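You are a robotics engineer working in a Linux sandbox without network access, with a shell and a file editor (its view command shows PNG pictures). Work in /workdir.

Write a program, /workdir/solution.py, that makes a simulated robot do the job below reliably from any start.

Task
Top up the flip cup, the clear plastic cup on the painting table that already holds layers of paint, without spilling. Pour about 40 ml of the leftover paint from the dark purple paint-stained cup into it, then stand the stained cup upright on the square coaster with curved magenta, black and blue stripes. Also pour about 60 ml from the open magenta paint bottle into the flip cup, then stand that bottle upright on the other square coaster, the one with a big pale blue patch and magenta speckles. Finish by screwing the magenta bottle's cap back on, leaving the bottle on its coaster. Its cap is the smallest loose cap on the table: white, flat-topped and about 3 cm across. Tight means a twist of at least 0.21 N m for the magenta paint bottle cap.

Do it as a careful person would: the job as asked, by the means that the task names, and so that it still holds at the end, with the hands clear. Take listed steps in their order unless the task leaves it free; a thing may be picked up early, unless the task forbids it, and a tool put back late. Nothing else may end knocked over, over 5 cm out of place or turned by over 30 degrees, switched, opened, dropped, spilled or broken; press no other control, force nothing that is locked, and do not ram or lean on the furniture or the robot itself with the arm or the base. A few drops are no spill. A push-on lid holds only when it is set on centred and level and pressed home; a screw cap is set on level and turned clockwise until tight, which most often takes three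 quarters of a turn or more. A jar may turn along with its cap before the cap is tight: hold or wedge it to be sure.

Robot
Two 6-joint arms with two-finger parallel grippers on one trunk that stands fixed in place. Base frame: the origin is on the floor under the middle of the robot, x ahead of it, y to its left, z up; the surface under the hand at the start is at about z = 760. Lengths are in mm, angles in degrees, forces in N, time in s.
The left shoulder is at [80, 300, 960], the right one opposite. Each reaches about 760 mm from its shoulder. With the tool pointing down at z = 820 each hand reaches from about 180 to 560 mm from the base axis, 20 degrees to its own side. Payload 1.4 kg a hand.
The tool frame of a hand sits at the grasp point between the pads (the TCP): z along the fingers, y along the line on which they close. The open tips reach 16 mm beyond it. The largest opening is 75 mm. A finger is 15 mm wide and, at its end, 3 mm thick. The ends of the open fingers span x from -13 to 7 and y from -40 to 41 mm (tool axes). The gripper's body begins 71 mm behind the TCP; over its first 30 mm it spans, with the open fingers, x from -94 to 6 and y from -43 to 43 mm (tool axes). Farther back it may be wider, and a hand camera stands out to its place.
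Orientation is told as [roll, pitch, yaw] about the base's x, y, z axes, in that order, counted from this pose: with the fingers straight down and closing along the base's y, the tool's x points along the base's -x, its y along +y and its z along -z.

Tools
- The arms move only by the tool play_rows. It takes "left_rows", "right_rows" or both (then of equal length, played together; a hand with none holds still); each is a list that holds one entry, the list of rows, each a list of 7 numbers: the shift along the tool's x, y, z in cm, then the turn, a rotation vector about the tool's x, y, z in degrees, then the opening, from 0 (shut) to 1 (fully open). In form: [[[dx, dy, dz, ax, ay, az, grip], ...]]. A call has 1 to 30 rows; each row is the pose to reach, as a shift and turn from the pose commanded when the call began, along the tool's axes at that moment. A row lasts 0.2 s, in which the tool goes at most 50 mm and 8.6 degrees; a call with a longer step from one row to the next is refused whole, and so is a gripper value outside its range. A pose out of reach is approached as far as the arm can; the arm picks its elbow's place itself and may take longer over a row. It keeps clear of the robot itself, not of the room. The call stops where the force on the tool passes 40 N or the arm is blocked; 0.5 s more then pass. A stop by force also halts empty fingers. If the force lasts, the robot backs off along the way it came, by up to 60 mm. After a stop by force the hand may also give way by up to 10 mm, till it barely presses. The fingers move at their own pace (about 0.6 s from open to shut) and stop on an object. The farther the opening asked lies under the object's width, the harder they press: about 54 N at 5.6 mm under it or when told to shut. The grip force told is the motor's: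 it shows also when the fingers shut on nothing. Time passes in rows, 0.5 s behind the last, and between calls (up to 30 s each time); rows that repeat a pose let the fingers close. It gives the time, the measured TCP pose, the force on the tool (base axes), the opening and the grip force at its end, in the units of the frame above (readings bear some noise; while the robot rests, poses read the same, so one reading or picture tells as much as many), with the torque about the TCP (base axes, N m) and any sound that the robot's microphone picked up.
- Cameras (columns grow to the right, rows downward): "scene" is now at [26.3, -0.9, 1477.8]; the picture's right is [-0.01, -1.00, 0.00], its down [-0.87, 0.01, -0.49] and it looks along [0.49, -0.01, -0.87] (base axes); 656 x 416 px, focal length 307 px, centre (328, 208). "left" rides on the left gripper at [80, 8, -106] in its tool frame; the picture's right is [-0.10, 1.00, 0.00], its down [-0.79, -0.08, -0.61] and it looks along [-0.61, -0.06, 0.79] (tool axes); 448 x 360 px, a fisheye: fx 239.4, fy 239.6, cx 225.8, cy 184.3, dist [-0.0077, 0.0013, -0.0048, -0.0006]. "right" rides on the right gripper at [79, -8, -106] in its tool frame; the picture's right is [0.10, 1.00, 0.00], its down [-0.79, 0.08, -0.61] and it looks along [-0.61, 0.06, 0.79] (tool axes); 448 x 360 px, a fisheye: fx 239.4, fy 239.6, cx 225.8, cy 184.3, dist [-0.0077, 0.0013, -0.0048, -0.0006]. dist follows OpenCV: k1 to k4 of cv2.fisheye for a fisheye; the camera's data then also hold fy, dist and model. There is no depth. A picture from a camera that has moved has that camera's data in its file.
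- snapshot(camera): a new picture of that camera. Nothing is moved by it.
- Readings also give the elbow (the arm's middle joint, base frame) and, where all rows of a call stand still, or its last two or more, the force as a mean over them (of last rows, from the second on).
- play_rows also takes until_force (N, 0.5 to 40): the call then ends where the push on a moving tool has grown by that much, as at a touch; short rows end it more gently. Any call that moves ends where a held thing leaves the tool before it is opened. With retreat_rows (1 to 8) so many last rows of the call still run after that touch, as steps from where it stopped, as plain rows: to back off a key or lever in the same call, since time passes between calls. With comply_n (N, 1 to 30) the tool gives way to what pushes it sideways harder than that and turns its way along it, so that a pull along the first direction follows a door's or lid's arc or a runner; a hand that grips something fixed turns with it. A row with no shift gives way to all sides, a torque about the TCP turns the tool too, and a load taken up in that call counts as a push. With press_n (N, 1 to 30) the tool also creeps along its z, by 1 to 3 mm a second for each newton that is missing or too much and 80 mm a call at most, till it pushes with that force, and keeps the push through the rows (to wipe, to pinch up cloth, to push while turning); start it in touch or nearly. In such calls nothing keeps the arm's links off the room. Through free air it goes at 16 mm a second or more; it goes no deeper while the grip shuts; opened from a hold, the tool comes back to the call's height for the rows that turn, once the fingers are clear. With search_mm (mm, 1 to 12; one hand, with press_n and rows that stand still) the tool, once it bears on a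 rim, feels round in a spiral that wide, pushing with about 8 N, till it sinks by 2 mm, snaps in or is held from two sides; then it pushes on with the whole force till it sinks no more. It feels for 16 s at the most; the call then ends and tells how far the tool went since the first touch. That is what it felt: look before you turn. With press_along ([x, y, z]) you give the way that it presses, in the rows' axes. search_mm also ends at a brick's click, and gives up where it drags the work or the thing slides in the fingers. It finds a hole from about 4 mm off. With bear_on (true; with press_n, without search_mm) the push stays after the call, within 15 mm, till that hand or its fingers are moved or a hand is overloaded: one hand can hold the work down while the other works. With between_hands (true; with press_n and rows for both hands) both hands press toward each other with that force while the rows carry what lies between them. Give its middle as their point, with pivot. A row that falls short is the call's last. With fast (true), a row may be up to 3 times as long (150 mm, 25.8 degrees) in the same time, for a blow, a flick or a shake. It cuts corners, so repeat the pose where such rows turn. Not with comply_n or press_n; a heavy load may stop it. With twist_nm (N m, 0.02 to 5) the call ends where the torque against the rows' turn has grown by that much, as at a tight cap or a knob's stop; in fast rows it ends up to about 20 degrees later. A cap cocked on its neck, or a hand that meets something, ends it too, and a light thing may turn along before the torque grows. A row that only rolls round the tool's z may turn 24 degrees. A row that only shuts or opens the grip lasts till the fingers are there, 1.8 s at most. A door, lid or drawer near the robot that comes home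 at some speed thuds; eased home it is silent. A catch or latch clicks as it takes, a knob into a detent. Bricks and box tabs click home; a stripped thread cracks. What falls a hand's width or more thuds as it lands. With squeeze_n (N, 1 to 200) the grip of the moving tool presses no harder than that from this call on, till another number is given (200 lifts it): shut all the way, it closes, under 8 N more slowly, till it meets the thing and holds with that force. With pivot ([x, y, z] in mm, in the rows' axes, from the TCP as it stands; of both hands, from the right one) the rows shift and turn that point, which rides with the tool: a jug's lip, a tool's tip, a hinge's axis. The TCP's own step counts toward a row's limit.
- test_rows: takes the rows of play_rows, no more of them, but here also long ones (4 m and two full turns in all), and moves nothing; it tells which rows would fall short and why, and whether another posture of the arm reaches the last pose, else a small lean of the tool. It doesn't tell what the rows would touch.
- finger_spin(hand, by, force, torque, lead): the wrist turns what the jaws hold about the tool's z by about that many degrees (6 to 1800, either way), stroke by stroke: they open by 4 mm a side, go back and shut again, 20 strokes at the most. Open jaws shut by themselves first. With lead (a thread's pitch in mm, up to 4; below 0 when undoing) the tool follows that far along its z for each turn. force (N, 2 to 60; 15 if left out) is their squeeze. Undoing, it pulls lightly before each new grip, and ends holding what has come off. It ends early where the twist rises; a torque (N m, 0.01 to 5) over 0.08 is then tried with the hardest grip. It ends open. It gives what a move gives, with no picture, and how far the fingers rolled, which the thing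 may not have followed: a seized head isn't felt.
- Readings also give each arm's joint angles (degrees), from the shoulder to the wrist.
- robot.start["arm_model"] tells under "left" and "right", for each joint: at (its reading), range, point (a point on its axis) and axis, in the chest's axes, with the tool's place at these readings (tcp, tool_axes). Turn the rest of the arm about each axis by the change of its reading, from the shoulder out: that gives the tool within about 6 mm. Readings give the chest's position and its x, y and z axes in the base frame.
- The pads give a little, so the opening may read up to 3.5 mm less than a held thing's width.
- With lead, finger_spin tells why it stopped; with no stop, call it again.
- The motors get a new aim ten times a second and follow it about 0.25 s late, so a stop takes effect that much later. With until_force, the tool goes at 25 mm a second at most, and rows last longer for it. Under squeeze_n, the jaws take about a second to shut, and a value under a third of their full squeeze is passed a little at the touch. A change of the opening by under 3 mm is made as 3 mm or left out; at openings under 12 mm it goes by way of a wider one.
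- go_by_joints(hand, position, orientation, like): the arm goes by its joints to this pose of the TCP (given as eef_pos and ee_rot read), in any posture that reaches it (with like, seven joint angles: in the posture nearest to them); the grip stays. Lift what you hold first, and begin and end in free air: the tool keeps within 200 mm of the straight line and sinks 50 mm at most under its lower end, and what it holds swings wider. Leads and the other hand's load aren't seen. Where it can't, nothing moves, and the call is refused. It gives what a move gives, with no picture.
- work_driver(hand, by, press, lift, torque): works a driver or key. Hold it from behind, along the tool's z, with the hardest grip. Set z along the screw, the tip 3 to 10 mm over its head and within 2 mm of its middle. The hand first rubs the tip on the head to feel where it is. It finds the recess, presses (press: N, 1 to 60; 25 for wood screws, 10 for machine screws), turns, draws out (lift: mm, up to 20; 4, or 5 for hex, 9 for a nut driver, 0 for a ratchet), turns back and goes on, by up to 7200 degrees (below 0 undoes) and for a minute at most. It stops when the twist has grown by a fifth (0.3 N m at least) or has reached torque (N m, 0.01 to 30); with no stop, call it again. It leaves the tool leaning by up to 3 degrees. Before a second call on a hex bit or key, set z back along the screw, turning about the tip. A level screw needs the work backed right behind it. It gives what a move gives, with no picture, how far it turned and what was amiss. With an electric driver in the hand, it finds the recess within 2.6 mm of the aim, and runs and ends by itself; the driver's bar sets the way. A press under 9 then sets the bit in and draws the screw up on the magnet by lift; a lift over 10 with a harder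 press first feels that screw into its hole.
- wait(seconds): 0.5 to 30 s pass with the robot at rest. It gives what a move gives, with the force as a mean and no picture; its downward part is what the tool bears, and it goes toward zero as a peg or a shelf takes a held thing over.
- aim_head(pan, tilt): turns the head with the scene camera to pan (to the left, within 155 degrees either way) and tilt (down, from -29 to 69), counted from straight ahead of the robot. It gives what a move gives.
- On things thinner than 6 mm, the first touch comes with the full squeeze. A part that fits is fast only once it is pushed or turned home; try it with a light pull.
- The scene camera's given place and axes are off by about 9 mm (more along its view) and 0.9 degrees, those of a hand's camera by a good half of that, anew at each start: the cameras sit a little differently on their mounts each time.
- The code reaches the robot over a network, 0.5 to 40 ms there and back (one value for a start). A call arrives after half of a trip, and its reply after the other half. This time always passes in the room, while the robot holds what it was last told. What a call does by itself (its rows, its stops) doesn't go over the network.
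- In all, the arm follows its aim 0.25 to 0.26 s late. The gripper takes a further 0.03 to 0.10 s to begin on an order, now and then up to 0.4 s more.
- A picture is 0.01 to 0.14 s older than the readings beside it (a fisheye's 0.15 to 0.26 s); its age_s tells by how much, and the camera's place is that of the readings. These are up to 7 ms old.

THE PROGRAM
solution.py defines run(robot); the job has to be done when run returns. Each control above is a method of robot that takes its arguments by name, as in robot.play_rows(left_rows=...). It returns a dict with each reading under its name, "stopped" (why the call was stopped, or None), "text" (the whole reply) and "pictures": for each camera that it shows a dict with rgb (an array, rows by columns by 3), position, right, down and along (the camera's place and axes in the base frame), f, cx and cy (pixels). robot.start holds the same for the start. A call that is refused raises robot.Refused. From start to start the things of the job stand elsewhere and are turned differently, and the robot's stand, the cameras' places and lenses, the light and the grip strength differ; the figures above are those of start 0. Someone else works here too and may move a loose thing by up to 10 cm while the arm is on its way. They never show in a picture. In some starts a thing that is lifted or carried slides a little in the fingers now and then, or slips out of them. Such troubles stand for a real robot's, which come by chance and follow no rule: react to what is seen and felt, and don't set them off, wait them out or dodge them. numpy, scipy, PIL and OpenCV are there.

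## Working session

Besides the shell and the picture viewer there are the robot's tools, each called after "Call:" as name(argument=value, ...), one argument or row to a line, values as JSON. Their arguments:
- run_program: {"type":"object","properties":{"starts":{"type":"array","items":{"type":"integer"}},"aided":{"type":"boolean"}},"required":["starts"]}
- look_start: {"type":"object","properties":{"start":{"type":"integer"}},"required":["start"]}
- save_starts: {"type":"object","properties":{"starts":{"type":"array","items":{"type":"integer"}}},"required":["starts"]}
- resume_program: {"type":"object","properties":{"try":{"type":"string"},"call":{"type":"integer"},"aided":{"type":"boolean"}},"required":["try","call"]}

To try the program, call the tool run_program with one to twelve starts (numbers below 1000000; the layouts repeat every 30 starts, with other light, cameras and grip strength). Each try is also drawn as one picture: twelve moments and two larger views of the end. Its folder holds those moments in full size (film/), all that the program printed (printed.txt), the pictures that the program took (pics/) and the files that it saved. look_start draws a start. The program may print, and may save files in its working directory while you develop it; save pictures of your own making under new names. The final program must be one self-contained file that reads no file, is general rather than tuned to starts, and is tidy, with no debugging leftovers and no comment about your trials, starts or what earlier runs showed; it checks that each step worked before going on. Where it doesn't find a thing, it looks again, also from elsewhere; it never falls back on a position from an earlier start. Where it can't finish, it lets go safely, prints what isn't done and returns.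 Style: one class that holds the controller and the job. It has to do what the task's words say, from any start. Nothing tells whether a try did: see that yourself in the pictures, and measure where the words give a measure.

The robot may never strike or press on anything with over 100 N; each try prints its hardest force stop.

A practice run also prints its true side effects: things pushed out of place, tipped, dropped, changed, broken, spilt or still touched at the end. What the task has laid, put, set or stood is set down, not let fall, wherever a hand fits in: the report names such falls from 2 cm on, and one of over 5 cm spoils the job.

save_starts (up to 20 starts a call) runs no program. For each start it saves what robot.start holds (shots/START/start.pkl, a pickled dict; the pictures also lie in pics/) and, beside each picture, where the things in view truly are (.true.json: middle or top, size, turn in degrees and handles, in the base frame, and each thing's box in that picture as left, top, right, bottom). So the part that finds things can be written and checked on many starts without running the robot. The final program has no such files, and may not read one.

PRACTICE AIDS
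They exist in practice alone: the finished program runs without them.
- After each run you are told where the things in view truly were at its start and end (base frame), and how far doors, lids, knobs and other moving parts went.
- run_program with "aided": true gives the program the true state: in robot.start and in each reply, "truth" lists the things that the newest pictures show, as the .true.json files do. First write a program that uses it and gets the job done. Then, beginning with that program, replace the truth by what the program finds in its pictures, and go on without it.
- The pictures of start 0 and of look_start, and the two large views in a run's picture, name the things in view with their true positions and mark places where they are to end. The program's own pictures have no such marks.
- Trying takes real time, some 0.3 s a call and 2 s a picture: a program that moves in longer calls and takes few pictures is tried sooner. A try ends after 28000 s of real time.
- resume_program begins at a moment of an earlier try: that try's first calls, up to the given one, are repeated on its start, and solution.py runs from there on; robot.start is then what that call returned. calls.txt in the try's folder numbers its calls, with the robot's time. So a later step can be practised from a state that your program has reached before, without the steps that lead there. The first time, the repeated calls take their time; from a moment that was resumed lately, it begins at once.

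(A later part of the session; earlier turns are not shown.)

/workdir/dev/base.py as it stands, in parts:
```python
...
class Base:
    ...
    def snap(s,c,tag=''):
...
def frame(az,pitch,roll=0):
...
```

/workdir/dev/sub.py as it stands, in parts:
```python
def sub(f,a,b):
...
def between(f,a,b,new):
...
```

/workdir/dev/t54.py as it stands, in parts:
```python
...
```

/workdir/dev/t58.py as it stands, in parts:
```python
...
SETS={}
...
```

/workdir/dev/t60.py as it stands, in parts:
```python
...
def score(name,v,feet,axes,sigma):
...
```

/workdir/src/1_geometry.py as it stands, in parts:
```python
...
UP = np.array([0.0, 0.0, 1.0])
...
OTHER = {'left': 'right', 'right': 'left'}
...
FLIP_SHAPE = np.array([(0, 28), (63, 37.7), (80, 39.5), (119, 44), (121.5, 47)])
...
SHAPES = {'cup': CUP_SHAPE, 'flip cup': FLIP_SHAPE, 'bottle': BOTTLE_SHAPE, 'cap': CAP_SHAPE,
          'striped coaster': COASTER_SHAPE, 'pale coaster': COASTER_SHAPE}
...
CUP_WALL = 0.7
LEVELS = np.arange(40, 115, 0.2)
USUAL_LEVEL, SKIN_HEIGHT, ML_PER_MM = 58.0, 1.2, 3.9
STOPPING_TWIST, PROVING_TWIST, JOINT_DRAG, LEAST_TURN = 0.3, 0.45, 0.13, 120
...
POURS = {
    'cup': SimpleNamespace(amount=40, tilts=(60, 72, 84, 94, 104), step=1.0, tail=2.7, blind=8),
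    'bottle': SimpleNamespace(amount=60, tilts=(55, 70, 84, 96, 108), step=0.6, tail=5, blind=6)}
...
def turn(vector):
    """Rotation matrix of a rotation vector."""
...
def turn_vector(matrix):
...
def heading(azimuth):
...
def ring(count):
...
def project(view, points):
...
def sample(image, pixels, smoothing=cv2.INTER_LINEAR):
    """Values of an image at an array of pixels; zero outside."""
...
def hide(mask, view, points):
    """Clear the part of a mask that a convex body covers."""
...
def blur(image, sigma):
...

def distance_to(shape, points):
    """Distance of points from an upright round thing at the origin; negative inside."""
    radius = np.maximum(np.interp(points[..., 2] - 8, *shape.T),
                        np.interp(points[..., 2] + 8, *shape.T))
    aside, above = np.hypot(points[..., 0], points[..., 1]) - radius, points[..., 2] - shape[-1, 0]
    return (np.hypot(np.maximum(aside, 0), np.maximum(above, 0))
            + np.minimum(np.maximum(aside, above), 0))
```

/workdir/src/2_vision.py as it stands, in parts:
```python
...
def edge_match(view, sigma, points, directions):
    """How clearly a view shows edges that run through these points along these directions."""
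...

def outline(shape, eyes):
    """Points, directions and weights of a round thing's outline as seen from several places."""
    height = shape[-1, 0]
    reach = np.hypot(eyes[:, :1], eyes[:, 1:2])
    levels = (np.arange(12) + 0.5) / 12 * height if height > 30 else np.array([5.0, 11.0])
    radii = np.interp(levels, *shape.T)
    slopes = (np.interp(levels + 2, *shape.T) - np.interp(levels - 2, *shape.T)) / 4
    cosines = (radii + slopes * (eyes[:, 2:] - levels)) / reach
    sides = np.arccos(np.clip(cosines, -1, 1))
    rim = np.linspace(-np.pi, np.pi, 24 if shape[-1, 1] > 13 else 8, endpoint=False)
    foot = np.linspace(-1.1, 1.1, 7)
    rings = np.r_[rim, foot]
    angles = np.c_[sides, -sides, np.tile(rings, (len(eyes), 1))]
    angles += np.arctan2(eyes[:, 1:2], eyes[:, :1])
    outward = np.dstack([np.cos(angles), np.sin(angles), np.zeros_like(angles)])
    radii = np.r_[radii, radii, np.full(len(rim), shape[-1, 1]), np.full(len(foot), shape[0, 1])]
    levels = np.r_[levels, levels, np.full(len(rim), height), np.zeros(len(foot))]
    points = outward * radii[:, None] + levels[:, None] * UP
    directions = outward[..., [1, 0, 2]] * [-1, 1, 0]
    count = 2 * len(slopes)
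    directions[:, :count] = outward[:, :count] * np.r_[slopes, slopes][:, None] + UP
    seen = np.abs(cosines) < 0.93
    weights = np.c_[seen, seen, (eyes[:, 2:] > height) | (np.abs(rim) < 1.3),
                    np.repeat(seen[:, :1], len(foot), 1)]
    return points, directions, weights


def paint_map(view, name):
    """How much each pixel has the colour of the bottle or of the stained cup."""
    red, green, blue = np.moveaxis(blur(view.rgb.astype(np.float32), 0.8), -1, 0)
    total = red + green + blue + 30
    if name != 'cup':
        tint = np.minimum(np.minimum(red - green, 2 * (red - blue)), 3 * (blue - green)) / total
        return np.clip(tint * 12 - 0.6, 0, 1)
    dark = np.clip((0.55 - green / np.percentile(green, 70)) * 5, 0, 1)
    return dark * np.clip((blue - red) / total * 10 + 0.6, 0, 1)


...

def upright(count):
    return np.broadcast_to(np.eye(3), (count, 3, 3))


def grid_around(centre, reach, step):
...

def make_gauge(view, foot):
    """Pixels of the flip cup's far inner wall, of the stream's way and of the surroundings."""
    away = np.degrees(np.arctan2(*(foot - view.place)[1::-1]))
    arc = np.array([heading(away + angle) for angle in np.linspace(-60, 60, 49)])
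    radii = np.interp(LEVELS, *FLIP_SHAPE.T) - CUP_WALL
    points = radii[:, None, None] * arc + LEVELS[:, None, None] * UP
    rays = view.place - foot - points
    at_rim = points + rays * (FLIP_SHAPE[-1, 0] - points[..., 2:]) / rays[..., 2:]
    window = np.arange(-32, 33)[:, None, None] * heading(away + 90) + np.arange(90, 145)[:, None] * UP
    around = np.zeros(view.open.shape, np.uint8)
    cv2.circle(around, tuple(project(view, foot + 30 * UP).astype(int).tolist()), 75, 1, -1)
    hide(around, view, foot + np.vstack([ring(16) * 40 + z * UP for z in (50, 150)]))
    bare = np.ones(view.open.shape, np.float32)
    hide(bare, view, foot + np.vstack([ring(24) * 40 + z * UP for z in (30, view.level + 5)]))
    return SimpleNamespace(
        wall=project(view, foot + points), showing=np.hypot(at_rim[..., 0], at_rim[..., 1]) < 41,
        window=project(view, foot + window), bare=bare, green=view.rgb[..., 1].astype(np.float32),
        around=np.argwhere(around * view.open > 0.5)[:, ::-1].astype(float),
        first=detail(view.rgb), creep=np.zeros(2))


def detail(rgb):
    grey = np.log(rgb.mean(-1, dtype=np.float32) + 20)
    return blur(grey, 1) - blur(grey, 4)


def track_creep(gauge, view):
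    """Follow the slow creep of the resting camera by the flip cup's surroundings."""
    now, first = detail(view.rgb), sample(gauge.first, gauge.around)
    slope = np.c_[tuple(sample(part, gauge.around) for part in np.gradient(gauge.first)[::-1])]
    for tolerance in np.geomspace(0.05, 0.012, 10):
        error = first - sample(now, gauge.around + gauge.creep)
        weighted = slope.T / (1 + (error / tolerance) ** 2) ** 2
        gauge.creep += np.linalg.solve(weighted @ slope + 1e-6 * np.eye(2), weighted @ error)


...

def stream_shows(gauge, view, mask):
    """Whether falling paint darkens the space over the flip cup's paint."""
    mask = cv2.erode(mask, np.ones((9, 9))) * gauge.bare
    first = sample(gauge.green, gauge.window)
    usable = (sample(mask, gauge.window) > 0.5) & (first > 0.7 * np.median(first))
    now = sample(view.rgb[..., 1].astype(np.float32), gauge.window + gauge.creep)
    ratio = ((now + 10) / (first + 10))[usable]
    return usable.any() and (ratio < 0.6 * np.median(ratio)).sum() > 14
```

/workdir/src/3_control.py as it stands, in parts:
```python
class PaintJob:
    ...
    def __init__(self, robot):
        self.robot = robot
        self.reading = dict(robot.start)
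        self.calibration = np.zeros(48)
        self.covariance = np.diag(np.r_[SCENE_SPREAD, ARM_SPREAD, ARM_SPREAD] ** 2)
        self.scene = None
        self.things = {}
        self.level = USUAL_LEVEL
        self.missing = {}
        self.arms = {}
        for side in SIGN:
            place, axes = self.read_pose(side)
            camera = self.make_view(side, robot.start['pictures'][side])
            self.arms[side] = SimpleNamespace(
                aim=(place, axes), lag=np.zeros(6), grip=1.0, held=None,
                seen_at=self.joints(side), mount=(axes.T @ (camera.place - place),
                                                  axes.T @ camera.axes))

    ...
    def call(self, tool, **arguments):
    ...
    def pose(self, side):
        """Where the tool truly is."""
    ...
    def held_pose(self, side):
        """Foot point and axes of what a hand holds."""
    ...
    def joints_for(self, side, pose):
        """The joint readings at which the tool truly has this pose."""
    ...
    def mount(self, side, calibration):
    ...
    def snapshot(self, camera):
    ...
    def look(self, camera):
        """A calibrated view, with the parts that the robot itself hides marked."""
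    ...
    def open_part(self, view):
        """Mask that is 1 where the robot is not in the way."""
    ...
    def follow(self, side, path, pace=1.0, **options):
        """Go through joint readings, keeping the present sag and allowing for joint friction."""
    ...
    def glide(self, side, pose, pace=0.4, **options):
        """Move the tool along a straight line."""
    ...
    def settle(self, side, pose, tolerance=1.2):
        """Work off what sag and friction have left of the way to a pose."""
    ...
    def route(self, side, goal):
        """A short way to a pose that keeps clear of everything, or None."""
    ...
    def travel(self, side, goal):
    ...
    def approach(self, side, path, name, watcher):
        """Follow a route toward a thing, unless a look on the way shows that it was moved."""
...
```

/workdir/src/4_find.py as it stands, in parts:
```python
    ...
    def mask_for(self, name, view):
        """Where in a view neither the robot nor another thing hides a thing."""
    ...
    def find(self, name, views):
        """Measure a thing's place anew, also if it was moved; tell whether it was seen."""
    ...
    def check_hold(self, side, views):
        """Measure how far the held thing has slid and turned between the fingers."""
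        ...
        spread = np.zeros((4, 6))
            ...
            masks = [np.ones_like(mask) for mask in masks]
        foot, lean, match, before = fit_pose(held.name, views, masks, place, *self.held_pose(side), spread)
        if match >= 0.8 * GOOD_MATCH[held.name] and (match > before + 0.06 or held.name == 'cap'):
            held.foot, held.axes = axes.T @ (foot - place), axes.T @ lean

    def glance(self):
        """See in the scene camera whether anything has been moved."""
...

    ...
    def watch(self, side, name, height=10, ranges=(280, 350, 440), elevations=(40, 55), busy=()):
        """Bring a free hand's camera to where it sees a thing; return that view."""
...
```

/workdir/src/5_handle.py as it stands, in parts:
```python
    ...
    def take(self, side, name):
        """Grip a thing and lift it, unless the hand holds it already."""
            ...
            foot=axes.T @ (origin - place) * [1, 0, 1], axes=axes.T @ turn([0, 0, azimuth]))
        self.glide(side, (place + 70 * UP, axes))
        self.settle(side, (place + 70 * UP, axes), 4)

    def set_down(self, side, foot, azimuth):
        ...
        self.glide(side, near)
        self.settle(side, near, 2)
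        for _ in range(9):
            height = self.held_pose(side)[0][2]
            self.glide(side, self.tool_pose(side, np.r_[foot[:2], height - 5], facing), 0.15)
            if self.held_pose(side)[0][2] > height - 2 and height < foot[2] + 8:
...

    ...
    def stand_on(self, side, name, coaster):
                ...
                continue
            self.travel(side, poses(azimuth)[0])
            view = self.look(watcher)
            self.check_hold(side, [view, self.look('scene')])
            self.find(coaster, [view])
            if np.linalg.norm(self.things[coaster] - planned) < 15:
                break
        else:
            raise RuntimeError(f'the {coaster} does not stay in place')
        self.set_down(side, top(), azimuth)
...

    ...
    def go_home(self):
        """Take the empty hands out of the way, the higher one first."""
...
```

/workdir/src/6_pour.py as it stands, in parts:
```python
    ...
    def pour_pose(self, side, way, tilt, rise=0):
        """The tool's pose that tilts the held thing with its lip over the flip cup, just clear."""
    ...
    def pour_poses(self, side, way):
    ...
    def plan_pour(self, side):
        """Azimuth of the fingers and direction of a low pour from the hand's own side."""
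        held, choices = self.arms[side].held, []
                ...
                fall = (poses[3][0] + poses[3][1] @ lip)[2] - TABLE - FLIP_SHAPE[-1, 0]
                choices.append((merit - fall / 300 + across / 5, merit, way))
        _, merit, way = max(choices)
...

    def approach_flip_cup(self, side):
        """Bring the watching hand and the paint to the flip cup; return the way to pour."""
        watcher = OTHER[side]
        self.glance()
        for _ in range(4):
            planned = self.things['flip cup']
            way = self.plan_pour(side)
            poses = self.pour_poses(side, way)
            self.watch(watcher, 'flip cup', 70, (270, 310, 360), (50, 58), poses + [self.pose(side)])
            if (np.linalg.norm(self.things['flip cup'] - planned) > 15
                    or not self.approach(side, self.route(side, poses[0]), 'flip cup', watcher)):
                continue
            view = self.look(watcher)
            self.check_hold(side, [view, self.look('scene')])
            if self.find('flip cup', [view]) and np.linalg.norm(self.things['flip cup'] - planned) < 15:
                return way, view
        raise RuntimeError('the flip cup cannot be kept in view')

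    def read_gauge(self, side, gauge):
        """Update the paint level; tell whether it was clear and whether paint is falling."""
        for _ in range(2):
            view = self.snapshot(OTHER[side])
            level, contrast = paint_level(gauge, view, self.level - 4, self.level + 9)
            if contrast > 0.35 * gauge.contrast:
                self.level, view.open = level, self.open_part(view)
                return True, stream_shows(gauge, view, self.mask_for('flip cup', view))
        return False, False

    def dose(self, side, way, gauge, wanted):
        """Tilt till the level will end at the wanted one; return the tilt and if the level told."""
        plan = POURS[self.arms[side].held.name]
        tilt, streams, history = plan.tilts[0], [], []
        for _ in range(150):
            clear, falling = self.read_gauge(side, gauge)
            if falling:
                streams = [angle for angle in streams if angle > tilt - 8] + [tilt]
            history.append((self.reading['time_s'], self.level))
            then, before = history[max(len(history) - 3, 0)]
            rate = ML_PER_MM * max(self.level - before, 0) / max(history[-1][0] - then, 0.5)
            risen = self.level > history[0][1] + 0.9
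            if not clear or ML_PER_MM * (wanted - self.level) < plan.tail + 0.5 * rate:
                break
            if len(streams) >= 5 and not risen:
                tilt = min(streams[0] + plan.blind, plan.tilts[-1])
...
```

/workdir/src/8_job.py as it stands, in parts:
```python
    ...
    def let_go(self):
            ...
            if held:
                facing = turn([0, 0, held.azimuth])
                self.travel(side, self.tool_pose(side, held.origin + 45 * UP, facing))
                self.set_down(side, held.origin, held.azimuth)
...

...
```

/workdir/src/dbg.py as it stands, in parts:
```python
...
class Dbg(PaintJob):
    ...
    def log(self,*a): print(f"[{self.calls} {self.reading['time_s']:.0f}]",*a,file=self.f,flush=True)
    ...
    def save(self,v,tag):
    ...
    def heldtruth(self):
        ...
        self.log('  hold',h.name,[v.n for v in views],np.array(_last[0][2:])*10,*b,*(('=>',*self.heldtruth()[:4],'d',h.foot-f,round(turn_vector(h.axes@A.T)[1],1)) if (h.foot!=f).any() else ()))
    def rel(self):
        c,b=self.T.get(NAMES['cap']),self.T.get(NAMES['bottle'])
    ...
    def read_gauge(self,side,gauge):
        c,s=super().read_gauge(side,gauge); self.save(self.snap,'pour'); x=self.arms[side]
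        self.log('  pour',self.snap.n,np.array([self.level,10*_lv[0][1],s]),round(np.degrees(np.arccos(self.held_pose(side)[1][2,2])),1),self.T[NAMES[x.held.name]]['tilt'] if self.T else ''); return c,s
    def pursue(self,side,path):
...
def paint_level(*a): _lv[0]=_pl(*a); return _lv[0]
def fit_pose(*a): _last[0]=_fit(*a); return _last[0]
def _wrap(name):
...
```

```bash
cd /workdir/dev; export OMP_NUM_THREADS=1; python3 t56.py 26 42.5 .5 4; cat t44.py | head -30; cat pl.sh lg.sh
```

```text
019 0 pre -0.2 0.0 min -0.14 -0.2 2.8 5.8 9.2(65) 11.4(62) 12.0(59) 14.6(56) 19.2(41) 21.6(23) 23.4(20) 23.4(1) -3.0(-14) -3.0(-14) | wall 0.3
019 1 pre 0.0 0.6 min 0.64 0.6 2.2 2.2(65) 4.6 5.0(64) 6.8 7.0 9.2 8.4 10.4 10.6 11.2 12.8 13.0 13.8 13.8 13.8 | wall 16.7
019 2 pre 0.0 0.0 min 0.94 0.0 1.2 3.2 5.2 6.6 7.6 8.4 8.4 9.6 9.6 11.0 11.0 12.0 13.0 13.0 13.2 | wall 12.9
019 3 pre 0.0 0.0 min 0.90 0.0 1.2 2.4 4.4 7.0 7.8 9.2 10.0 11.0 11.0 11.6 11.6 13.2 13.2 13.2 13.2 | wall 14.4
020 0 pre 0.0 0.2 min 0.84 0.0 2.0 4.0 5.2 6.2 7.2 8.0 8.8 8.8 9.6 9.6 10.4 11.2 11.4 13.0 13.6 13.6 13.6 | wall 14.8
020 2 pre -0.4 0.0 min 0.87 0.6 2.2 3.4 4.8 5.4 6.2 7.0 7.0 7.0 8.4 8.4 8.4 9.8 10.2 9.8 13.2 13.8 13.6 13.8 | wall 14.2
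020 4 pre -0.4 0.2 min 0.88 0.0 1.4 2.8 4.4 5.8 6.4 6.6 8.0 8.6 8.6 8.6 9.8 9.6 9.6 9.6 11.0 10.8 12.2 14.2 15.0 15.0 15.0 | wall 14.4
020 6 pre 0.0 0.2 min 0.89 0.0 1.6 4.0 5.4 6.8 8.2 9.4 9.8 10.2 11.2 11.2 11.6 12.0 13.8 13.8 13.6 | wall 14.0
029 8 pre 0.0 0.2 min 0.72 0.0 1.4 2.2 4.2 5.0 11.2 16.8 | wall 0.3
029 14 pre -0.4 0.0 min 0.88 -0.4 -0.4 -0.6 | wall -0.6
029 16 pre 0.0 0.2 min 0.87 0.2 1.0 4.0 5.6 8.4 9.6 10.0 9.8 11.6 13.4 14.2 15.4 15.6 15.4 | wall 13.9
029 19 pre 0.0 0.0 min 0.82 0.8 1.8 3.6 4.8 7.6 13.6 17.8 | wall 0.3
from lv import *
def pours2(run):
    out=[]; last=None; looks={}
    for f in sorted(glob.glob(f'/workdir/runs/{run}/v*.pkl')):
        if f.endswith('look.pkl'): looks[f.split('_')[-2]]=f
        if f.endswith('pour.pkl'):
            v,d=loadv(f); v.n=int(f.split('/')[-1][1:4]); v.t=d['t']
            side,(h,p,w)=[(s,x) for s,x in d['held'].items() if x[0]][0]; v.tilt=np.degrees(np.arccos((p[1]@h.axes)[2,2])); v.h=(side,h,p,w)
            if last!=looks[v.camera]: last=looks[v.camera]; out.append((d['things']['flip cup'],loadv(last)[0],[]))
            out[-1][2].append(v)
    return out
def stream(g,v0,v,foot):
    side,h,(p,A),w=v.h
    mask=v0.open.copy()
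    hide(mask,v,p+(h.foot+(skin(SHAPES[h.name])*[1,1,1])@h.axes.T)@A.T)
    ball=ring(12)@v.axes.T
    for s in arm_spheres(side,np.zeros((4,3)),p,A,w)[:HAND_SPHERES]: hide(mask,v,s[:3]+ball*(s[3]+6))
    mask=cv2.erode(mask,np.ones((int(sys.argv[1]),)*2))
    across=np.cross(UP,v.place-foot); across/=np.linalg.norm(across)
    P=foot+np.arange(-32,33)[None,:,None]*across+np.arange(75,140)[:,None,None]*UP
    px=project(v,P)
    a=sample(v0.rgb[...,1].astype(np.float32),px); b=sample(v.rgb[...,1].astype(np.float32),px+g.creep); m=sample(mask,px)>.5
    r=(b+10)/(a+10); r/=np.median(r[m]) if m.any() else 1
    d=(r<.6)&m&(a>.7*np.median(a))
    im=sample(v.rgb,px+g.creep)[:,:,::-1].copy(); im[~m]=im[~m]//2+np.array([100,0,0],np.uint8); im2=im.copy(); im2[d]=(0,255,0)
    return d.sum(),im2[::-1]
if __name__=='__main__':
  ims=[]
  for pat in sys.argv[2:]:
   for run in sorted(glob.glob('/workdir/runs/'+pat)):
for r in "$@"; do echo "--- $r"; grep '  pour \|== dose' /workdir/runs/$r/log.txt | awk '{gsub(/[\[\]]/," "); print}' | awk '{ if ($3=="==") {printf "\n"; n=0} else {if (n==0) {b=$5; printf "v%s L%s c%s: ",$4,$5,$6}; n++; if ($8>73||n>6) printf "%d(%s)%.1f%s ", $8,$9,$5-b,($7>0?"*":"") } }'; echo; done
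# lg.sh run from-pattern [n]
awk -v p="$2" '$0~p{f=1} f' /workdir/runs/$1/log.txt | grep -v '  pour \|\] look \|== release\|== take' | cut -c1-${4:-200} | head -${3:-80}
```

```bash
cd /workdir/dev; cp -r ../src src_v29; cat > ed.py <<'E'
from sub import *
sub('1_geometry.py',"LEVELS = np.arange(40, 115, 0.2)\n","LEVELS, SWELLS = np.arange(40, 115, 0.2), np.arange(-3, 30, 0.2)\n")
sub('1_geometry.py','''def distance_to(shape, points):''','''def slipped(foot, axes, pinch, slips):
    """Poses of a thing that has turned about its pinched point and slid along its axis."""
    turned = axes @ Rotation.from_rotvec(slips[:, :1] * [0, 1, 0], degrees=True).as_matrix()
    return foot + axes @ pinch - np.einsum('nij,nj->ni', turned, pinch - slips[:, 1:2] * UP), turned


def distance_to(shape, points):''')
between('2_vision.py','def outline(shape, eyes):','def paint_map','''def flanks(shape, eyes, levels):
    """Points, directions and normals of a round thing's two sides as seen from several places."""
    radii = np.interp(levels, *shape.T)
    slopes = (np.interp(levels + 2, *shape.T) - np.interp(levels - 2, *shape.T)) / 4
    cosines = (radii + slopes * (eyes[:, 2:] - levels)) / np.hypot(eyes[:, :1], eyes[:, 1:2])
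    sides = np.arccos(np.clip(cosines, -1, 1))
    outward = around(np.c_[sides, -sides], eyes)
    radii, slopes, levels = (np.r_[values, values][:, None] for values in (radii, slopes, levels))
    return (outward * radii + levels * UP, outward * slopes + UP,
            (outward - slopes * UP) / np.hypot(1, slopes), np.abs(np.c_[cosines, cosines]) < 0.93)


def around(angles, eyes):
    """Level directions at these angles (radians) from the direction of each eye."""
    angles = angles + np.arctan2(eyes[:, 1:2], eyes[:, :1])
    return np.dstack([np.cos(angles), np.sin(angles), np.zeros_like(angles)])


def outline(shape, eyes):
    """Points, directions and weights of a round thing's outline as seen from several places."""
    height, radius = shape[-1]
    levels = (np.arange(12) + 0.5) / 12 * height if height > 30 else np.array([5.0, 11.0])
    points, directions, _, seen = flanks(shape, eyes, levels)
    angles = np.linspace(-np.pi, np.pi, 24 if radius > 13 else 8, endpoint=False)
    rim, foot = around(angles, eyes), around(np.linspace(-1.1, 1.1, 7), eyes)
    return (np.hstack([points, rim * radius + height * UP, foot * shape[0, 1]]),
            np.hstack([directions, np.cross(UP, rim), np.cross(UP, foot)]),
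            np.c_[seen, (eyes[:, 2:] > height) | (np.abs(angles) < 1.3), np.repeat(seen[:, :1], 7, 1)])


''')
sub('2_vision.py','''def upright(count):''','''def held_likeness(name, view, feet, axes, sigma):
    """Match of the cup or the bottle at each of many poses, seen by the hand that holds it."""
    red, green, _ = np.moveaxis(blur(view.rgb.astype(np.float32), sigma), -1, 0)

    def turned(local):
        return local @ axes.transpose(0, 2, 1)

    def step(image, points, across):
        high, low = (sample(image, project(view, feet[:, None] + turned(points + side * across)))
                     for side in (1, -1))
        return np.tanh(2 * (high - low) * (high * low != 0)).mean(1)

    if name == 'cup':
        circle = ring(40)[None]
        return step(np.log(red + 20), circle * 43.5 + 123 * UP, circle * (0.3 + 0.3 * sigma))
    eyes = np.einsum('ni,nij->nj', view.place - feet, axes)
    points, directions, normals, _ = flanks(SHAPES[name], eyes, np.r_[22:90:5, 124:147:2.5])
    redness = (red - green) / (2 * blur(np.maximum(red - green, 0), 8) + 20)
    edges = edge_match(view, sigma, feet[:, None] + turned(points), turned(directions)).mean(1)
    return (step(redness, points, -normals * (0.3 + 0.5 * sigma)) + edges) / 2


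def upright(count):''')
between('2_vision.py','def fit_pose(','def make_gauge','''def fit_pose(score, pivot, foot, axes, spread):
    """Pose near a guess that scores best, its score and that of the guess.

    The rows of spread are the likely shifts and turns about the pivot.
    """
    random = np.random.default_rng(0)
    mean, scatter = np.zeros(len(spread)), np.eye(len(spread))
    for sigma in (3.0, 3.0, 1.6, 1.6, 1.0, 1.0, 0.7, 0.7, 0.7):
        trials = random.multivariate_normal(mean, scatter, 500)
        trials[0] = mean
        changes = trials @ spread
        rotations = Rotation.from_rotvec(changes[:, 3:], degrees=True).as_matrix()
        feet = pivot + changes[:, :3] + rotations @ (foot - pivot)
        match = score(feet, rotations @ axes, sigma)
        best = trials[np.argsort(0.004 * (trials ** 2).sum(1) - match)[:40]]
        mean, scatter = best.mean(0), 1.5 * np.cov(best.T) + 1e-4 * np.eye(len(spread))
    feet, axes = np.array([feet[0], foot]), np.array([rotations[0] @ axes, axes])
    return feet[0], axes[0], *score(feet, axes, 1.0)


def search_slip(score, foot, axes, pinch):
    """Turn and slide of a held thing that score best, that score and the one without any."""
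    slip = np.zeros(3)
    for reach, step, sigma in (((36, 21), 1.5, 1.6), (2, 0.25, 1.0)):
        slips = np.vstack([np.zeros(3), *grid_around(slip, reach, step)])
        match = score(*slipped(foot, axes, pinch, slips), sigma)
        best = np.argmax(match - np.abs(slips) @ [0.001, 0.003, 0])
        slip = slips[best]
    return slip, match[best], match[0]


''')
between('2_vision.py','def make_gauge','def detail','''def make_gauge(view, foot):
    """Pixels of the flip cup's far inner wall, of its paint, of the stream's way and around it."""
    def in_sight(points, radius):
        rays = view.place - foot - points
        at_rim = points + rays * (FLIP_SHAPE[-1, 0] - points[..., 2:]) / rays[..., 2:]
        return project(view, foot + points), np.hypot(at_rim[..., 0], at_rim[..., 1]) < radius

    away = np.degrees(np.arctan2(*(foot - view.place)[1::-1]))
    arc = np.array([heading(away + angle) for angle in np.linspace(-60, 60, 49)])
    radii = np.interp(LEVELS, *FLIP_SHAPE.T) - CUP_WALL
    window = np.arange(-32, 33)[:, None, None] * heading(away + 90) + np.arange(90, 145)[:, None] * UP
    nearby = np.zeros(view.open.shape, np.uint8)
    cv2.circle(nearby, tuple(project(view, foot + 30 * UP).astype(int).tolist()), 75, 1, -1)
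    hide(nearby, view, foot + np.vstack([ring(16) * 40 + z * UP for z in (50, 150)]))
    gauge = SimpleNamespace(
        window=project(view, foot + window), bare=np.ones_like(view.open),
        nearby=np.argwhere(nearby * view.open > 0.5)[:, ::-1].astype(float),
        green=view.rgb[..., 1].astype(np.float32), first=detail(view.rgb), creep=np.zeros(2),
        pattern=0, count=0, swell=0, rise=0)
    hide(gauge.bare, view, foot + np.vstack([ring(24) * 40 + z * UP for z in (30, view.level + 5)]))
    gauge.wall, gauge.showing = in_sight(radii[:, None, None] * arc + LEVELS[:, None, None] * UP, 41)
    gauge.base, gauge.contrast = paint_level(gauge, view, view.level - 6, view.level + 8)
    square = grid_around(np.zeros(3), 26, 1.0)
    disc = square[np.linalg.norm(square, axis=-1) < 26]
    gauge.surface, gauge.direct = in_sight(disc + (gauge.base + SWELLS)[:, None, None] * UP, 42.5)
    pattern_swell(gauge, view)
    return gauge


''')
s=open('/workdir/src/2_vision.py').read().replace('gauge.around','gauge.nearby'); open('/workdir/src/2_vision.py','w').write(s)
sub('2_vision.py','''def stream_shows(''','''def pattern_swell(gauge, view):
    """How far the marbled pattern that floats on the paint has risen."""
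    green = view.rgb[..., 1].astype(np.float32)
    now = sample(blur(green, 0.6), gauge.surface + gauge.creep) / np.percentile(green, 70)
    weights = gauge.direct * (gauge.count > 0) + 1e-9
    a, b = (values - np.average(values, 1, weights)[:, None]
            for values in np.broadcast_arrays(now, gauge.pattern / (gauge.count + 1e-9)))
    match = (weights * a * b).sum(1) / np.sqrt((weights * a * a).sum(1) * (weights * b * b).sum(1) + 1e-9)
    if not np.any(gauge.count):
        match = 1 - np.abs(SWELLS)
    best = np.argmax(match * (SWELLS > gauge.swell - 2.5) * (SWELLS < gauge.swell + 9))
    if match[best] > 0.5:
        new = gauge.direct[best] * (gauge.count < 4)
        gauge.pattern, gauge.count = gauge.pattern + now[best] * new, gauge.count + new
        gauge.swell = SWELLS[best]
    return gauge.swell


def stream_shows(''')
sub('3_control.py',"self.missing = {}","self.poured = dict.fromkeys(POURS, 0)")
sub('4_find.py','''        foot, lean, match, before = fit_pose(held.name, views, masks, place, *self.held_pose(side), spread)
''','''        score = partial(joint_likeness, held.name, views, masks)
        foot, lean, match, before = fit_pose(score, place, *self.held_pose(side), spread)
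''')
sub('4_find.py','''    def glance(self):''','''    def own_score(self, side):
        """A new picture by a hand's camera, as a score for poses of its load in the tool's frame."""
        view = self.snapshot(side)
        view.place, view.axes = self.mount(side, self.calibration)
        return partial(held_likeness, self.arms[side].held.name, view)

    def mark_hold(self, side):
        """Note how a hand's own camera sees the cup or the bottle that it has just gripped."""
        held = self.arms[side].held
        spread = np.diag([3, 3, 3, 2, 2, 2])[:3 if held.name == 'cup' else 6]
        *held.seen, held.match, _ = fit_pose(self.own_score(side), np.zeros(3), held.foot, held.axes, spread)

    def has_slid(self, side):
        """Follow any slip of the cup or the bottle in the fingers; tell whether it was large."""
        held = self.arms[side].held
        if held.name not in POURS:
            return False
        pinch, before = -held.foot @ held.axes, held.foot + held.skin @ held.axes.T
        slip, match, unmoved = search_slip(self.own_score(side), *held.seen, pinch)
        if np.hypot(slip[0] / 3, slip[1] / 4) > 1 and match > max(unmoved + 0.07, 0.55 * held.match):
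            held.seen = [part[0] for part in slipped(*held.seen, pinch, slip[None])]
            (held.foot,), (held.axes,) = slipped(held.foot, held.axes, pinch, slip[None])
        return np.linalg.norm(held.foot + held.skin @ held.axes.T - before, axis=1).max() > 11

    def glance(self):''')
sub('5_handle.py','''        self.glide(side, (place + 70 * UP, axes))
''','''        if name in POURS:
            self.mark_hold(side)
        self.glide(side, (place + 70 * UP, axes))
''')
sub('5_handle.py','''        self.settle(side, near, 2)
''','''        self.settle(side, near, 2)
        if self.has_slid(side):
            raise RuntimeError(f'the {name} has slid in the fingers')
''')
sub('5_handle.py','''        self.glance()
        for _ in range(4):
            planned = self.things[coaster]
''','''        self.glance()
        self.has_slid(side)
        for _ in range(4):
            planned = self.things[coaster]
''')
sub('5_handle.py','''            self.travel(side, poses(azimuth)[0])
            view = self.look(watcher)
''','''            self.travel(side, poses(azimuth)[0])
            if self.has_slid(side):
                continue
            view = self.look(watcher)
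''')
sub('5_handle.py',"raise RuntimeError(f'the {coaster} does not stay in place')","raise RuntimeError(f'the {name} or the {coaster} does not stay in place')")
sub('8_job.py','''                facing = turn([0, 0, held.azimuth])
''','''                self.has_slid(side)
                facing = turn([0, 0, held.azimuth])
''')
sub('8_job.py',"tries=3","tries=4")
sub('6_pour.py','''"""Azimuth of the fingers and direction of a low pour from the hand's own side."""''','''"""Azimuth of the fingers and direction of a low pour across them, from the hand's side."""''')
sub('6_pour.py',"merit - fall / 300 + across / 5,","merit - fall / 300 + across / 5 + aside / 250,")
between('6_pour.py','        self.glance()\n',None,'''        self.glance()
        self.has_slid(side)
        for _ in range(4):
            planned = self.things['flip cup']
            way = self.plan_pour(side)
            poses = self.pour_poses(side, way)
            self.watch(watcher, 'flip cup', 70, (270, 310, 360), (50, 58), poses + [self.pose(side)])
            if (np.linalg.norm(self.things['flip cup'] - planned) > 15
                    or not self.approach(side, self.route(side, poses[0]), 'flip cup', watcher)
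                    or self.has_slid(side)):
                continue
            view = self.look(watcher)
            if self.find('flip cup', [view]) and np.linalg.norm(self.things['flip cup'] - planned) < 15:
                return way, view
        raise RuntimeError('the flip cup cannot be kept in view')

    def read_gauge(self, side, gauge):
        """Update the paint's rise; tell whether it was clear and whether paint is falling."""
        for _ in range(2):
            view = self.snapshot(OTHER[side])
            level, contrast = paint_level(gauge, view, self.level - 4, self.level + 9)
            if contrast > 0.35 * gauge.contrast:
                self.level, gauge.rise, view.open = level, level - gauge.base, self.open_part(view)
                if any(self.poured.values()):
                    gauge.rise = max(gauge.rise, pattern_swell(gauge, view))
                return True, stream_shows(gauge, view, self.mask_for('flip cup', view))
        return False, False

    def dose(self, side, way, gauge, wanted):
        """Tilt till the paint will rise by the wanted height; return the tilt and if the rise told."""
        plan = POURS[self.arms[side].held.name]
        tilt, streams, history = plan.tilts[0], [], []
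        for _ in range(150):
            if self.has_slid(side):
                break
            clear, falling = self.read_gauge(side, gauge)
            if falling:
                streams = [angle for angle in streams if angle > tilt - 8] + [tilt]
            history.append((self.reading['time_s'], gauge.rise))
            then, before = history[max(len(history) - 3, 0)]
            rate = ML_PER_MM * max(gauge.rise - before, 0) / max(history[-1][0] - then, 0.5)
            risen = gauge.rise > history[0][1] + 0.9
            if not clear or ML_PER_MM * (wanted - gauge.rise) < plan.tail + 0.5 * rate:
                break
            if len(streams) >= 5 and not risen:
                tilt = min(streams[0] + plan.blind, plan.tilts[-1])
                self.glide(side, self.pour_pose(side, way, tilt))
                self.call('wait', seconds=1.5)
                self.read_gauge(side, gauge)
                if gauge.rise < history[0][1] + 1.5:
                    self.call('wait', seconds=7.0)
                    return tilt, False
            elif risen and rate > 3.5:
                self.call('wait', seconds=0.5)
            elif tilt < plan.tilts[-1]:
                tilt += plan.step if risen else 1.0 if len(streams) > 1 else 2.0
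                self.glide(side, self.pour_pose(side, way, tilt))
            else:
                break
        return tilt, True

    def pour(self, side, name):
        """Pour into the flip cup while the other hand watches the level."""
        plan = POURS[name]
        self.take(side, name)
        if self.poured[name] < ENOUGH * plan.amount:
            self.pour_rest(side, name)
        if self.poured[name] < ENOUGH * plan.amount:
            raise RuntimeError(f'only {self.poured[name]:.0f} ml have come from the {name}')
        print(f'Poured about {self.poured[name]:.0f} ml from the {name}.')
        self.go_home()

    def pour_rest(self, side, name):
        """Tilt once for what is still missing, and back along the same way."""
        plan = POURS[name]
        way, view = self.approach_flip_cup(side)
        gauge = make_gauge(view, self.things['flip cup'])
        self.level, unseen = gauge.base, 0 if any(self.poured.values()) else SKIN_HEIGHT
        over, low = self.pour_poses(side, way)[:2]
        tilts = np.arange(plan.tilts[0], plan.tilts[-1], 3)
        path = np.array([self.joints_for(side, self.pour_pose(side, way, tilt)) for tilt in tilts])
        self.glide(side, low)
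        self.settle(side, low, 3)
        tilt, measured = self.dose(side, way, gauge, (plan.amount - self.poured[name]) / ML_PER_MM - unseen)
        self.follow(side, path[tilts <= tilt][::-1])
        self.call('wait', seconds=3.0)
        self.read_gauge(side, gauge)
        if not measured and gauge.rise < 3:
            print('The level could not be read, so the amount was judged by the tilt.')
            self.poured[name] = plan.amount
        elif gauge.rise > 0.9:
            self.poured[name] += ML_PER_MM * (gauge.rise + unseen)
        self.glide(side, over)
''')
sub('1_geometry.py',"USUAL_LEVEL, SKIN_HEIGHT, ML_PER_MM = 58.0, 1.2, 3.9","USUAL_LEVEL, SKIN_HEIGHT, ML_PER_MM, ENOUGH = 58.0, 1.2, 3.9, 0.8")
sub('dbg.py',"    def rel(self):","""    def has_slid(self,side):
        h=self.arms[side].held; f=h.foot.copy(); r=super().has_slid(side)
        if h.name!='cap':
            self.save(self.snap,'own'); self.log('  own',self.snap.n,_sl[0][0][:2],np.array([*_sl[0][1:],h.match])*10,*(('CHANGED',r) if (h.foot!=f).any() else ()),*self.heldtruth())
        return r
    def mark_hold(self,side):
        super().mark_hold(side); h=self.arms[side].held; self.save(self.snap,'mark'); self.log('  mark',self.snap.n,(h.seen[0]-h.foot)@h.axes,turn_vector(h.axes.T@h.seen[1]),round(h.match,2),*self.heldtruth())
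    def rel(self):""")
sub('dbg.py',"np.array([self.level,10*_lv[0][1],s])","np.array([self.level,10*_lv[0][1],s,gauge.swell])")
sub('dbg.py',"def fit_pose(*a):","_sl=[0]; _ss=search_slip\ndef search_slip(*a): _sl[0]=_ss(*a); return _sl[0]\ndef fit_pose(*a):")
E
python3 ed.py; sh ../src/mk.sh
cat > t64.py <<'E'
from t58 import *
import t57, t54
old={}; exec(''.join(open(f).read() for f in sorted(glob.glob('src_v29/[12]_*.py'))),old)
eyes=np.random.default_rng(0).normal(size=(50,3))*300
for n,s in SHAPES.items(): print([float(np.abs(a*1.-b).max().round(9)) for a,b in zip(outline(s,eyes),old['outline'](s,eyes))],end='')
print()
def run(name,v0,foot,axes,V):
    *seen,m0,_=fit_pose(partial(held_likeness,name,v0),np.zeros(3),foot,axes,np.diag([3,3,3,2,2,2])[:3 if name=='cup' else 6]); pinch=-foot@axes; out=[]
    for v in V:
        t=time.time(); slip,m,u=search_slip(partial(held_likeness,name,v),*seen,pinch); t=time.time()-t
        ok=np.hypot(slip[0]/3,slip[1]/4)>1 and m>max(u+.07,.55*m0)
        tr=[turn_vector(axes.T@v.lean)[1],(pinch+v.foot@v.lean)[2]] if hasattr(v,'lean') else [0,0]
        out.append([*tr,*slip[:2],10*m,10*u,ok])
    return m0,np.array(out).T,t
for (s,name),V in SETS.items():
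    m0,o,t=run(name,V[0],V[0].foot,V[0].lean,V); print(s,name,round(m0,2),round(t,2)); print(o)
for (v,h,c,A,tt),(v2,h2,c2,A2,tt2),r in t57.PAIRS:
    m0,o,t=run(h.name,v,h.foot,h.axes,[v2]); print(r,h.name,round(m0,2),o.T[0,2:],(c2-c)@h.axes)
for run in t54.RUNS[::3]:
    f,v0,V=t54.PP[run][1]; v0.level=68; g=make_gauge(v0,f); R=[]
    for v in V: paint_level(g,v,55,100); R.append(pattern_swell(g,v))
    print(run,np.array(R)[-14:])
E
export OMP_NUM_THREADS=1; python3 t64.py
```

```text
[0.0, 0.0, 0.0][0.0, 0.0, 0.0][0.0, 0.0, 0.0][0.0, 0.0, 0.0][0.0, 0.0, 0.0][0.0, 0.0, 0.0]
14 bottle 0.61 0.09
[[  0.    0.2   0.6   0.2   0.   -0.2  -5.6 -12.9 -20.8 -28.8   5.2]
 [  0.  -10.1 -15.7   4.7  -2.5  -0.5  -2.3  -0.6  -5.2  -6.9  -6.7]
 [ -0.2   0.    1.    0.8  -4.    6.   -4.2 -12.  -20.  -32.    6.2]
 [  0.  -10.2 -14.    5.   -8.5   9.5  -1.2  -0.2  -3.5  -7.2  -5.2]
 [  6.1   5.3   5.9   6.1   5.7   4.7   5.    5.4   5.    5.    5.1]
 [  6.1   3.9   4.1   4.9   2.5   2.8   4.4   1.2   1.5   1.3   3.1]
 [  0.    1.    1.    1.    1.    1.    0.    1.    1.    1.    1. ]]
14 cup 0.81 0.01
[[  0.    0.8  -0.5   0.6   0.3   3.1   6.   -3.2]
 [  0.    0.9  -7.7  -0.   -0.1  -4.2  -9.4  -0.9]
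 [  0.    0.8  -0.5   2.5  -3.5   2.5   6.8  -2.2]
 [  0.   -1.2  -7.5  -0.8  -1.8  -5.5 -10.5  -0.5]
 [  8.1   7.8   8.1   6.6   8.9   8.3   7.    7.4]
 [  8.1   3.5  -0.6   1.4   1.3  -0.2   0.1   4.6]
 [  0.    0.    1.    0.    1.    1.    1.    0. ]]
3 bottle 0.6 0.08
[[  0.    0.8   0.7   0.2   0.3   0.2  -6.  -12.8 -21.  -28.5   5.5]
 [  0.  -11.5 -16.6   6.5  -2.5   0.7   0.9   0.7  -2.3  -8.8  -6.7]
 [ -0.2   3.2   4.8  -0.5  -4.8   5.   -5.5 -13.2 -20.5 -32.2   5.8]
 [  0.  -10.  -16.2   4.   -9.8   7.    0.5  -1.2  -2.8 -10.   -7. ]
 [  6.1   4.4   3.9   5.6   5.3   4.3   5.8   5.5   5.3   4.8   5.4]
 [  6.    3.3   3.1   4.2   1.6   2.5   3.1   0.9   0.9   0.2   3.1]
 [  0.    1.    1.    1.    1.    1.    1.    1.    1.    1.    1. ]]
3 cup 0.77 0.01
[[ 0.   0.3 -0.1  0.3 -0.3  3.5  5.9 -2.9]
 [ 0.   2.5 -7.6  1.3 -0.6 -3.7 -7.9  0.2]
 [ 0.   0.8  0.2  4.  -3.8  3.2  6.2 -0.8]
 [ 0.   1.5 -7.2 -0.5 -1.  -4.2 -8.2  0. ]
 [ 7.7  7.6  7.6  5.3  8.7  7.8  7.   6.2]
 [ 7.7  6.5 -2.   0.6  3.   0.5 -0.5  5.7]
 [ 0.   0.   1.   1.   1.   1.   1.   0. ]]
7 bottle 0.6 0.09
[[  0.    0.1  -0.1  -0.1   0.4   0.2  -6.  -12.8 -20.7 -28.9   4.8]
 [  0.   -5.7 -13.1   4.4  -3.2  -2.7  -1.4   0.3  -5.3  -7.1  -3. ]
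 [  0.    0.2   0.5   0.   -3.8   6.8  -4.2 -12.8 -20.5 -28.    4.2]
 [  0.   -5.2 -11.2   3.8  -9.8   8.2   0.    0.8  -5.5  -8.2  -5.5]
 [  6.    6.1   5.9   6.    5.7   5.7   5.2   5.8   5.7   6.    6.2]
 [  6.    4.7   4.2   5.1   2.9   4.4   4.6   1.7   1.6   1.    4.3]
 [  0.    1.    1.    0.    1.    1.    0.    1.    1.    1.    1. ]]
7 cup 0.7 0.01
[[  0.    0.3  -0.3   0.   -0.1   3.1   5.9  -3.3]
 [  0.    1.5  -7.1   0.7  -0.3  -4.   -9.   -2.8]
 [  0.    0.2  -0.8   1.5  -2.8   4.5   8.2   1. ]
 [  0.    0.   -6.8  -0.8  -0.8  -4.5 -10.   -3.5]
 [  7.    7.    7.9   5.5   7.6   6.1   5.5   5.3]
 [  7.    6.9  -1.    2.    3.9  -0.2  -0.8   0. ]
 [  0.    0.    1.    0.    0.    1.    1.    0. ]]
019_start0 cup 0.63 [-0.2 -0.2  6.   5.9  0. ] [-0.4  1.1  2.3]
019_start0 bottle 0.65 [-0.2  0.5  6.3  6.2  0. ] [ 1.  -0.2 -0.1]
019_start1 cup 0.78 [0.  0.  7.2 7.2 0. ] [-1.3  2.1  3. ]
019_start1 bottle 0.65 [0.  0.  6.3 6.3 0. ] [ 0.  -1.1  0.5]
019_start2 cup 0.68 [0. 0. 7. 7. 0.] [-0.4  2.2  3.4]
019_start2 bottle 0.63 [-4.  -1.   6.   5.4  0. ] [-0.9 -5.1 -4.4]
019_start3 cup 0.75 [0.  0.  7.3 7.3 0. ] [-2.2  2.1  6.1]
019_start3 bottle 0.66 [0.2 0.5 6.  5.9 0. ] [ 2.7  0.9 -0.7]
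020_start0 cup 0.65 [-0.2 -0.2  6.2  6.1  0. ] [-1.8  1.4  4.3]
020_start0 bottle 0.63 [-1.  -0.2  6.1  6.   0. ] [1.8 0.6 0.3]
020_start2 cup 0.68 [-1.   1.2  6.3  3.5  0. ] [-1.9  2.8  6.2]
020_start2 bottle 0.7 [-6.5 -5.5  6.3  4.6  1. ] [ 1.8 -3.7 -9.6]
020_start4 cup 0.63 [1.8 5.  5.4 2.  1. ] [2.  0.4 8.4]
020_start4 bottle 0.67 [-0.2 -6.5  6.3  5.1  1. ] [-3.4 -2.6 -8. ]
020_start6 cup 0.69 [ 0.  -0.2  6.5  6.4  0. ] [-0.   0.   0.7]
020_start6 bottle 0.68 [0.  0.  6.7 6.7 0. ] [-1.4 -0.2 -4.3]
019_start0 [-0.2 -0.2  2.8  5.8  9.2 11.4 12.  14.6 14.6 14.6 14.6 14.6 14.6 14.6]
019_start3 [ 2.4  4.4  7.   7.8  9.2 10.  11.  11.  11.6 11.6 13.2 13.2 13.2 13.2]
020_start4 [ 8.6  8.6  8.6  9.8  9.6  9.6  9.6 11.  10.8 12.2 14.2 15.  15.  15. ]
029_start14 [-0.2 -0.2 -0.2 -0.4 -0.4 -0.4 -0.4 -0.4 -0.4 -0.4 -0.4 -0.4 -0.4 -0.6]
```

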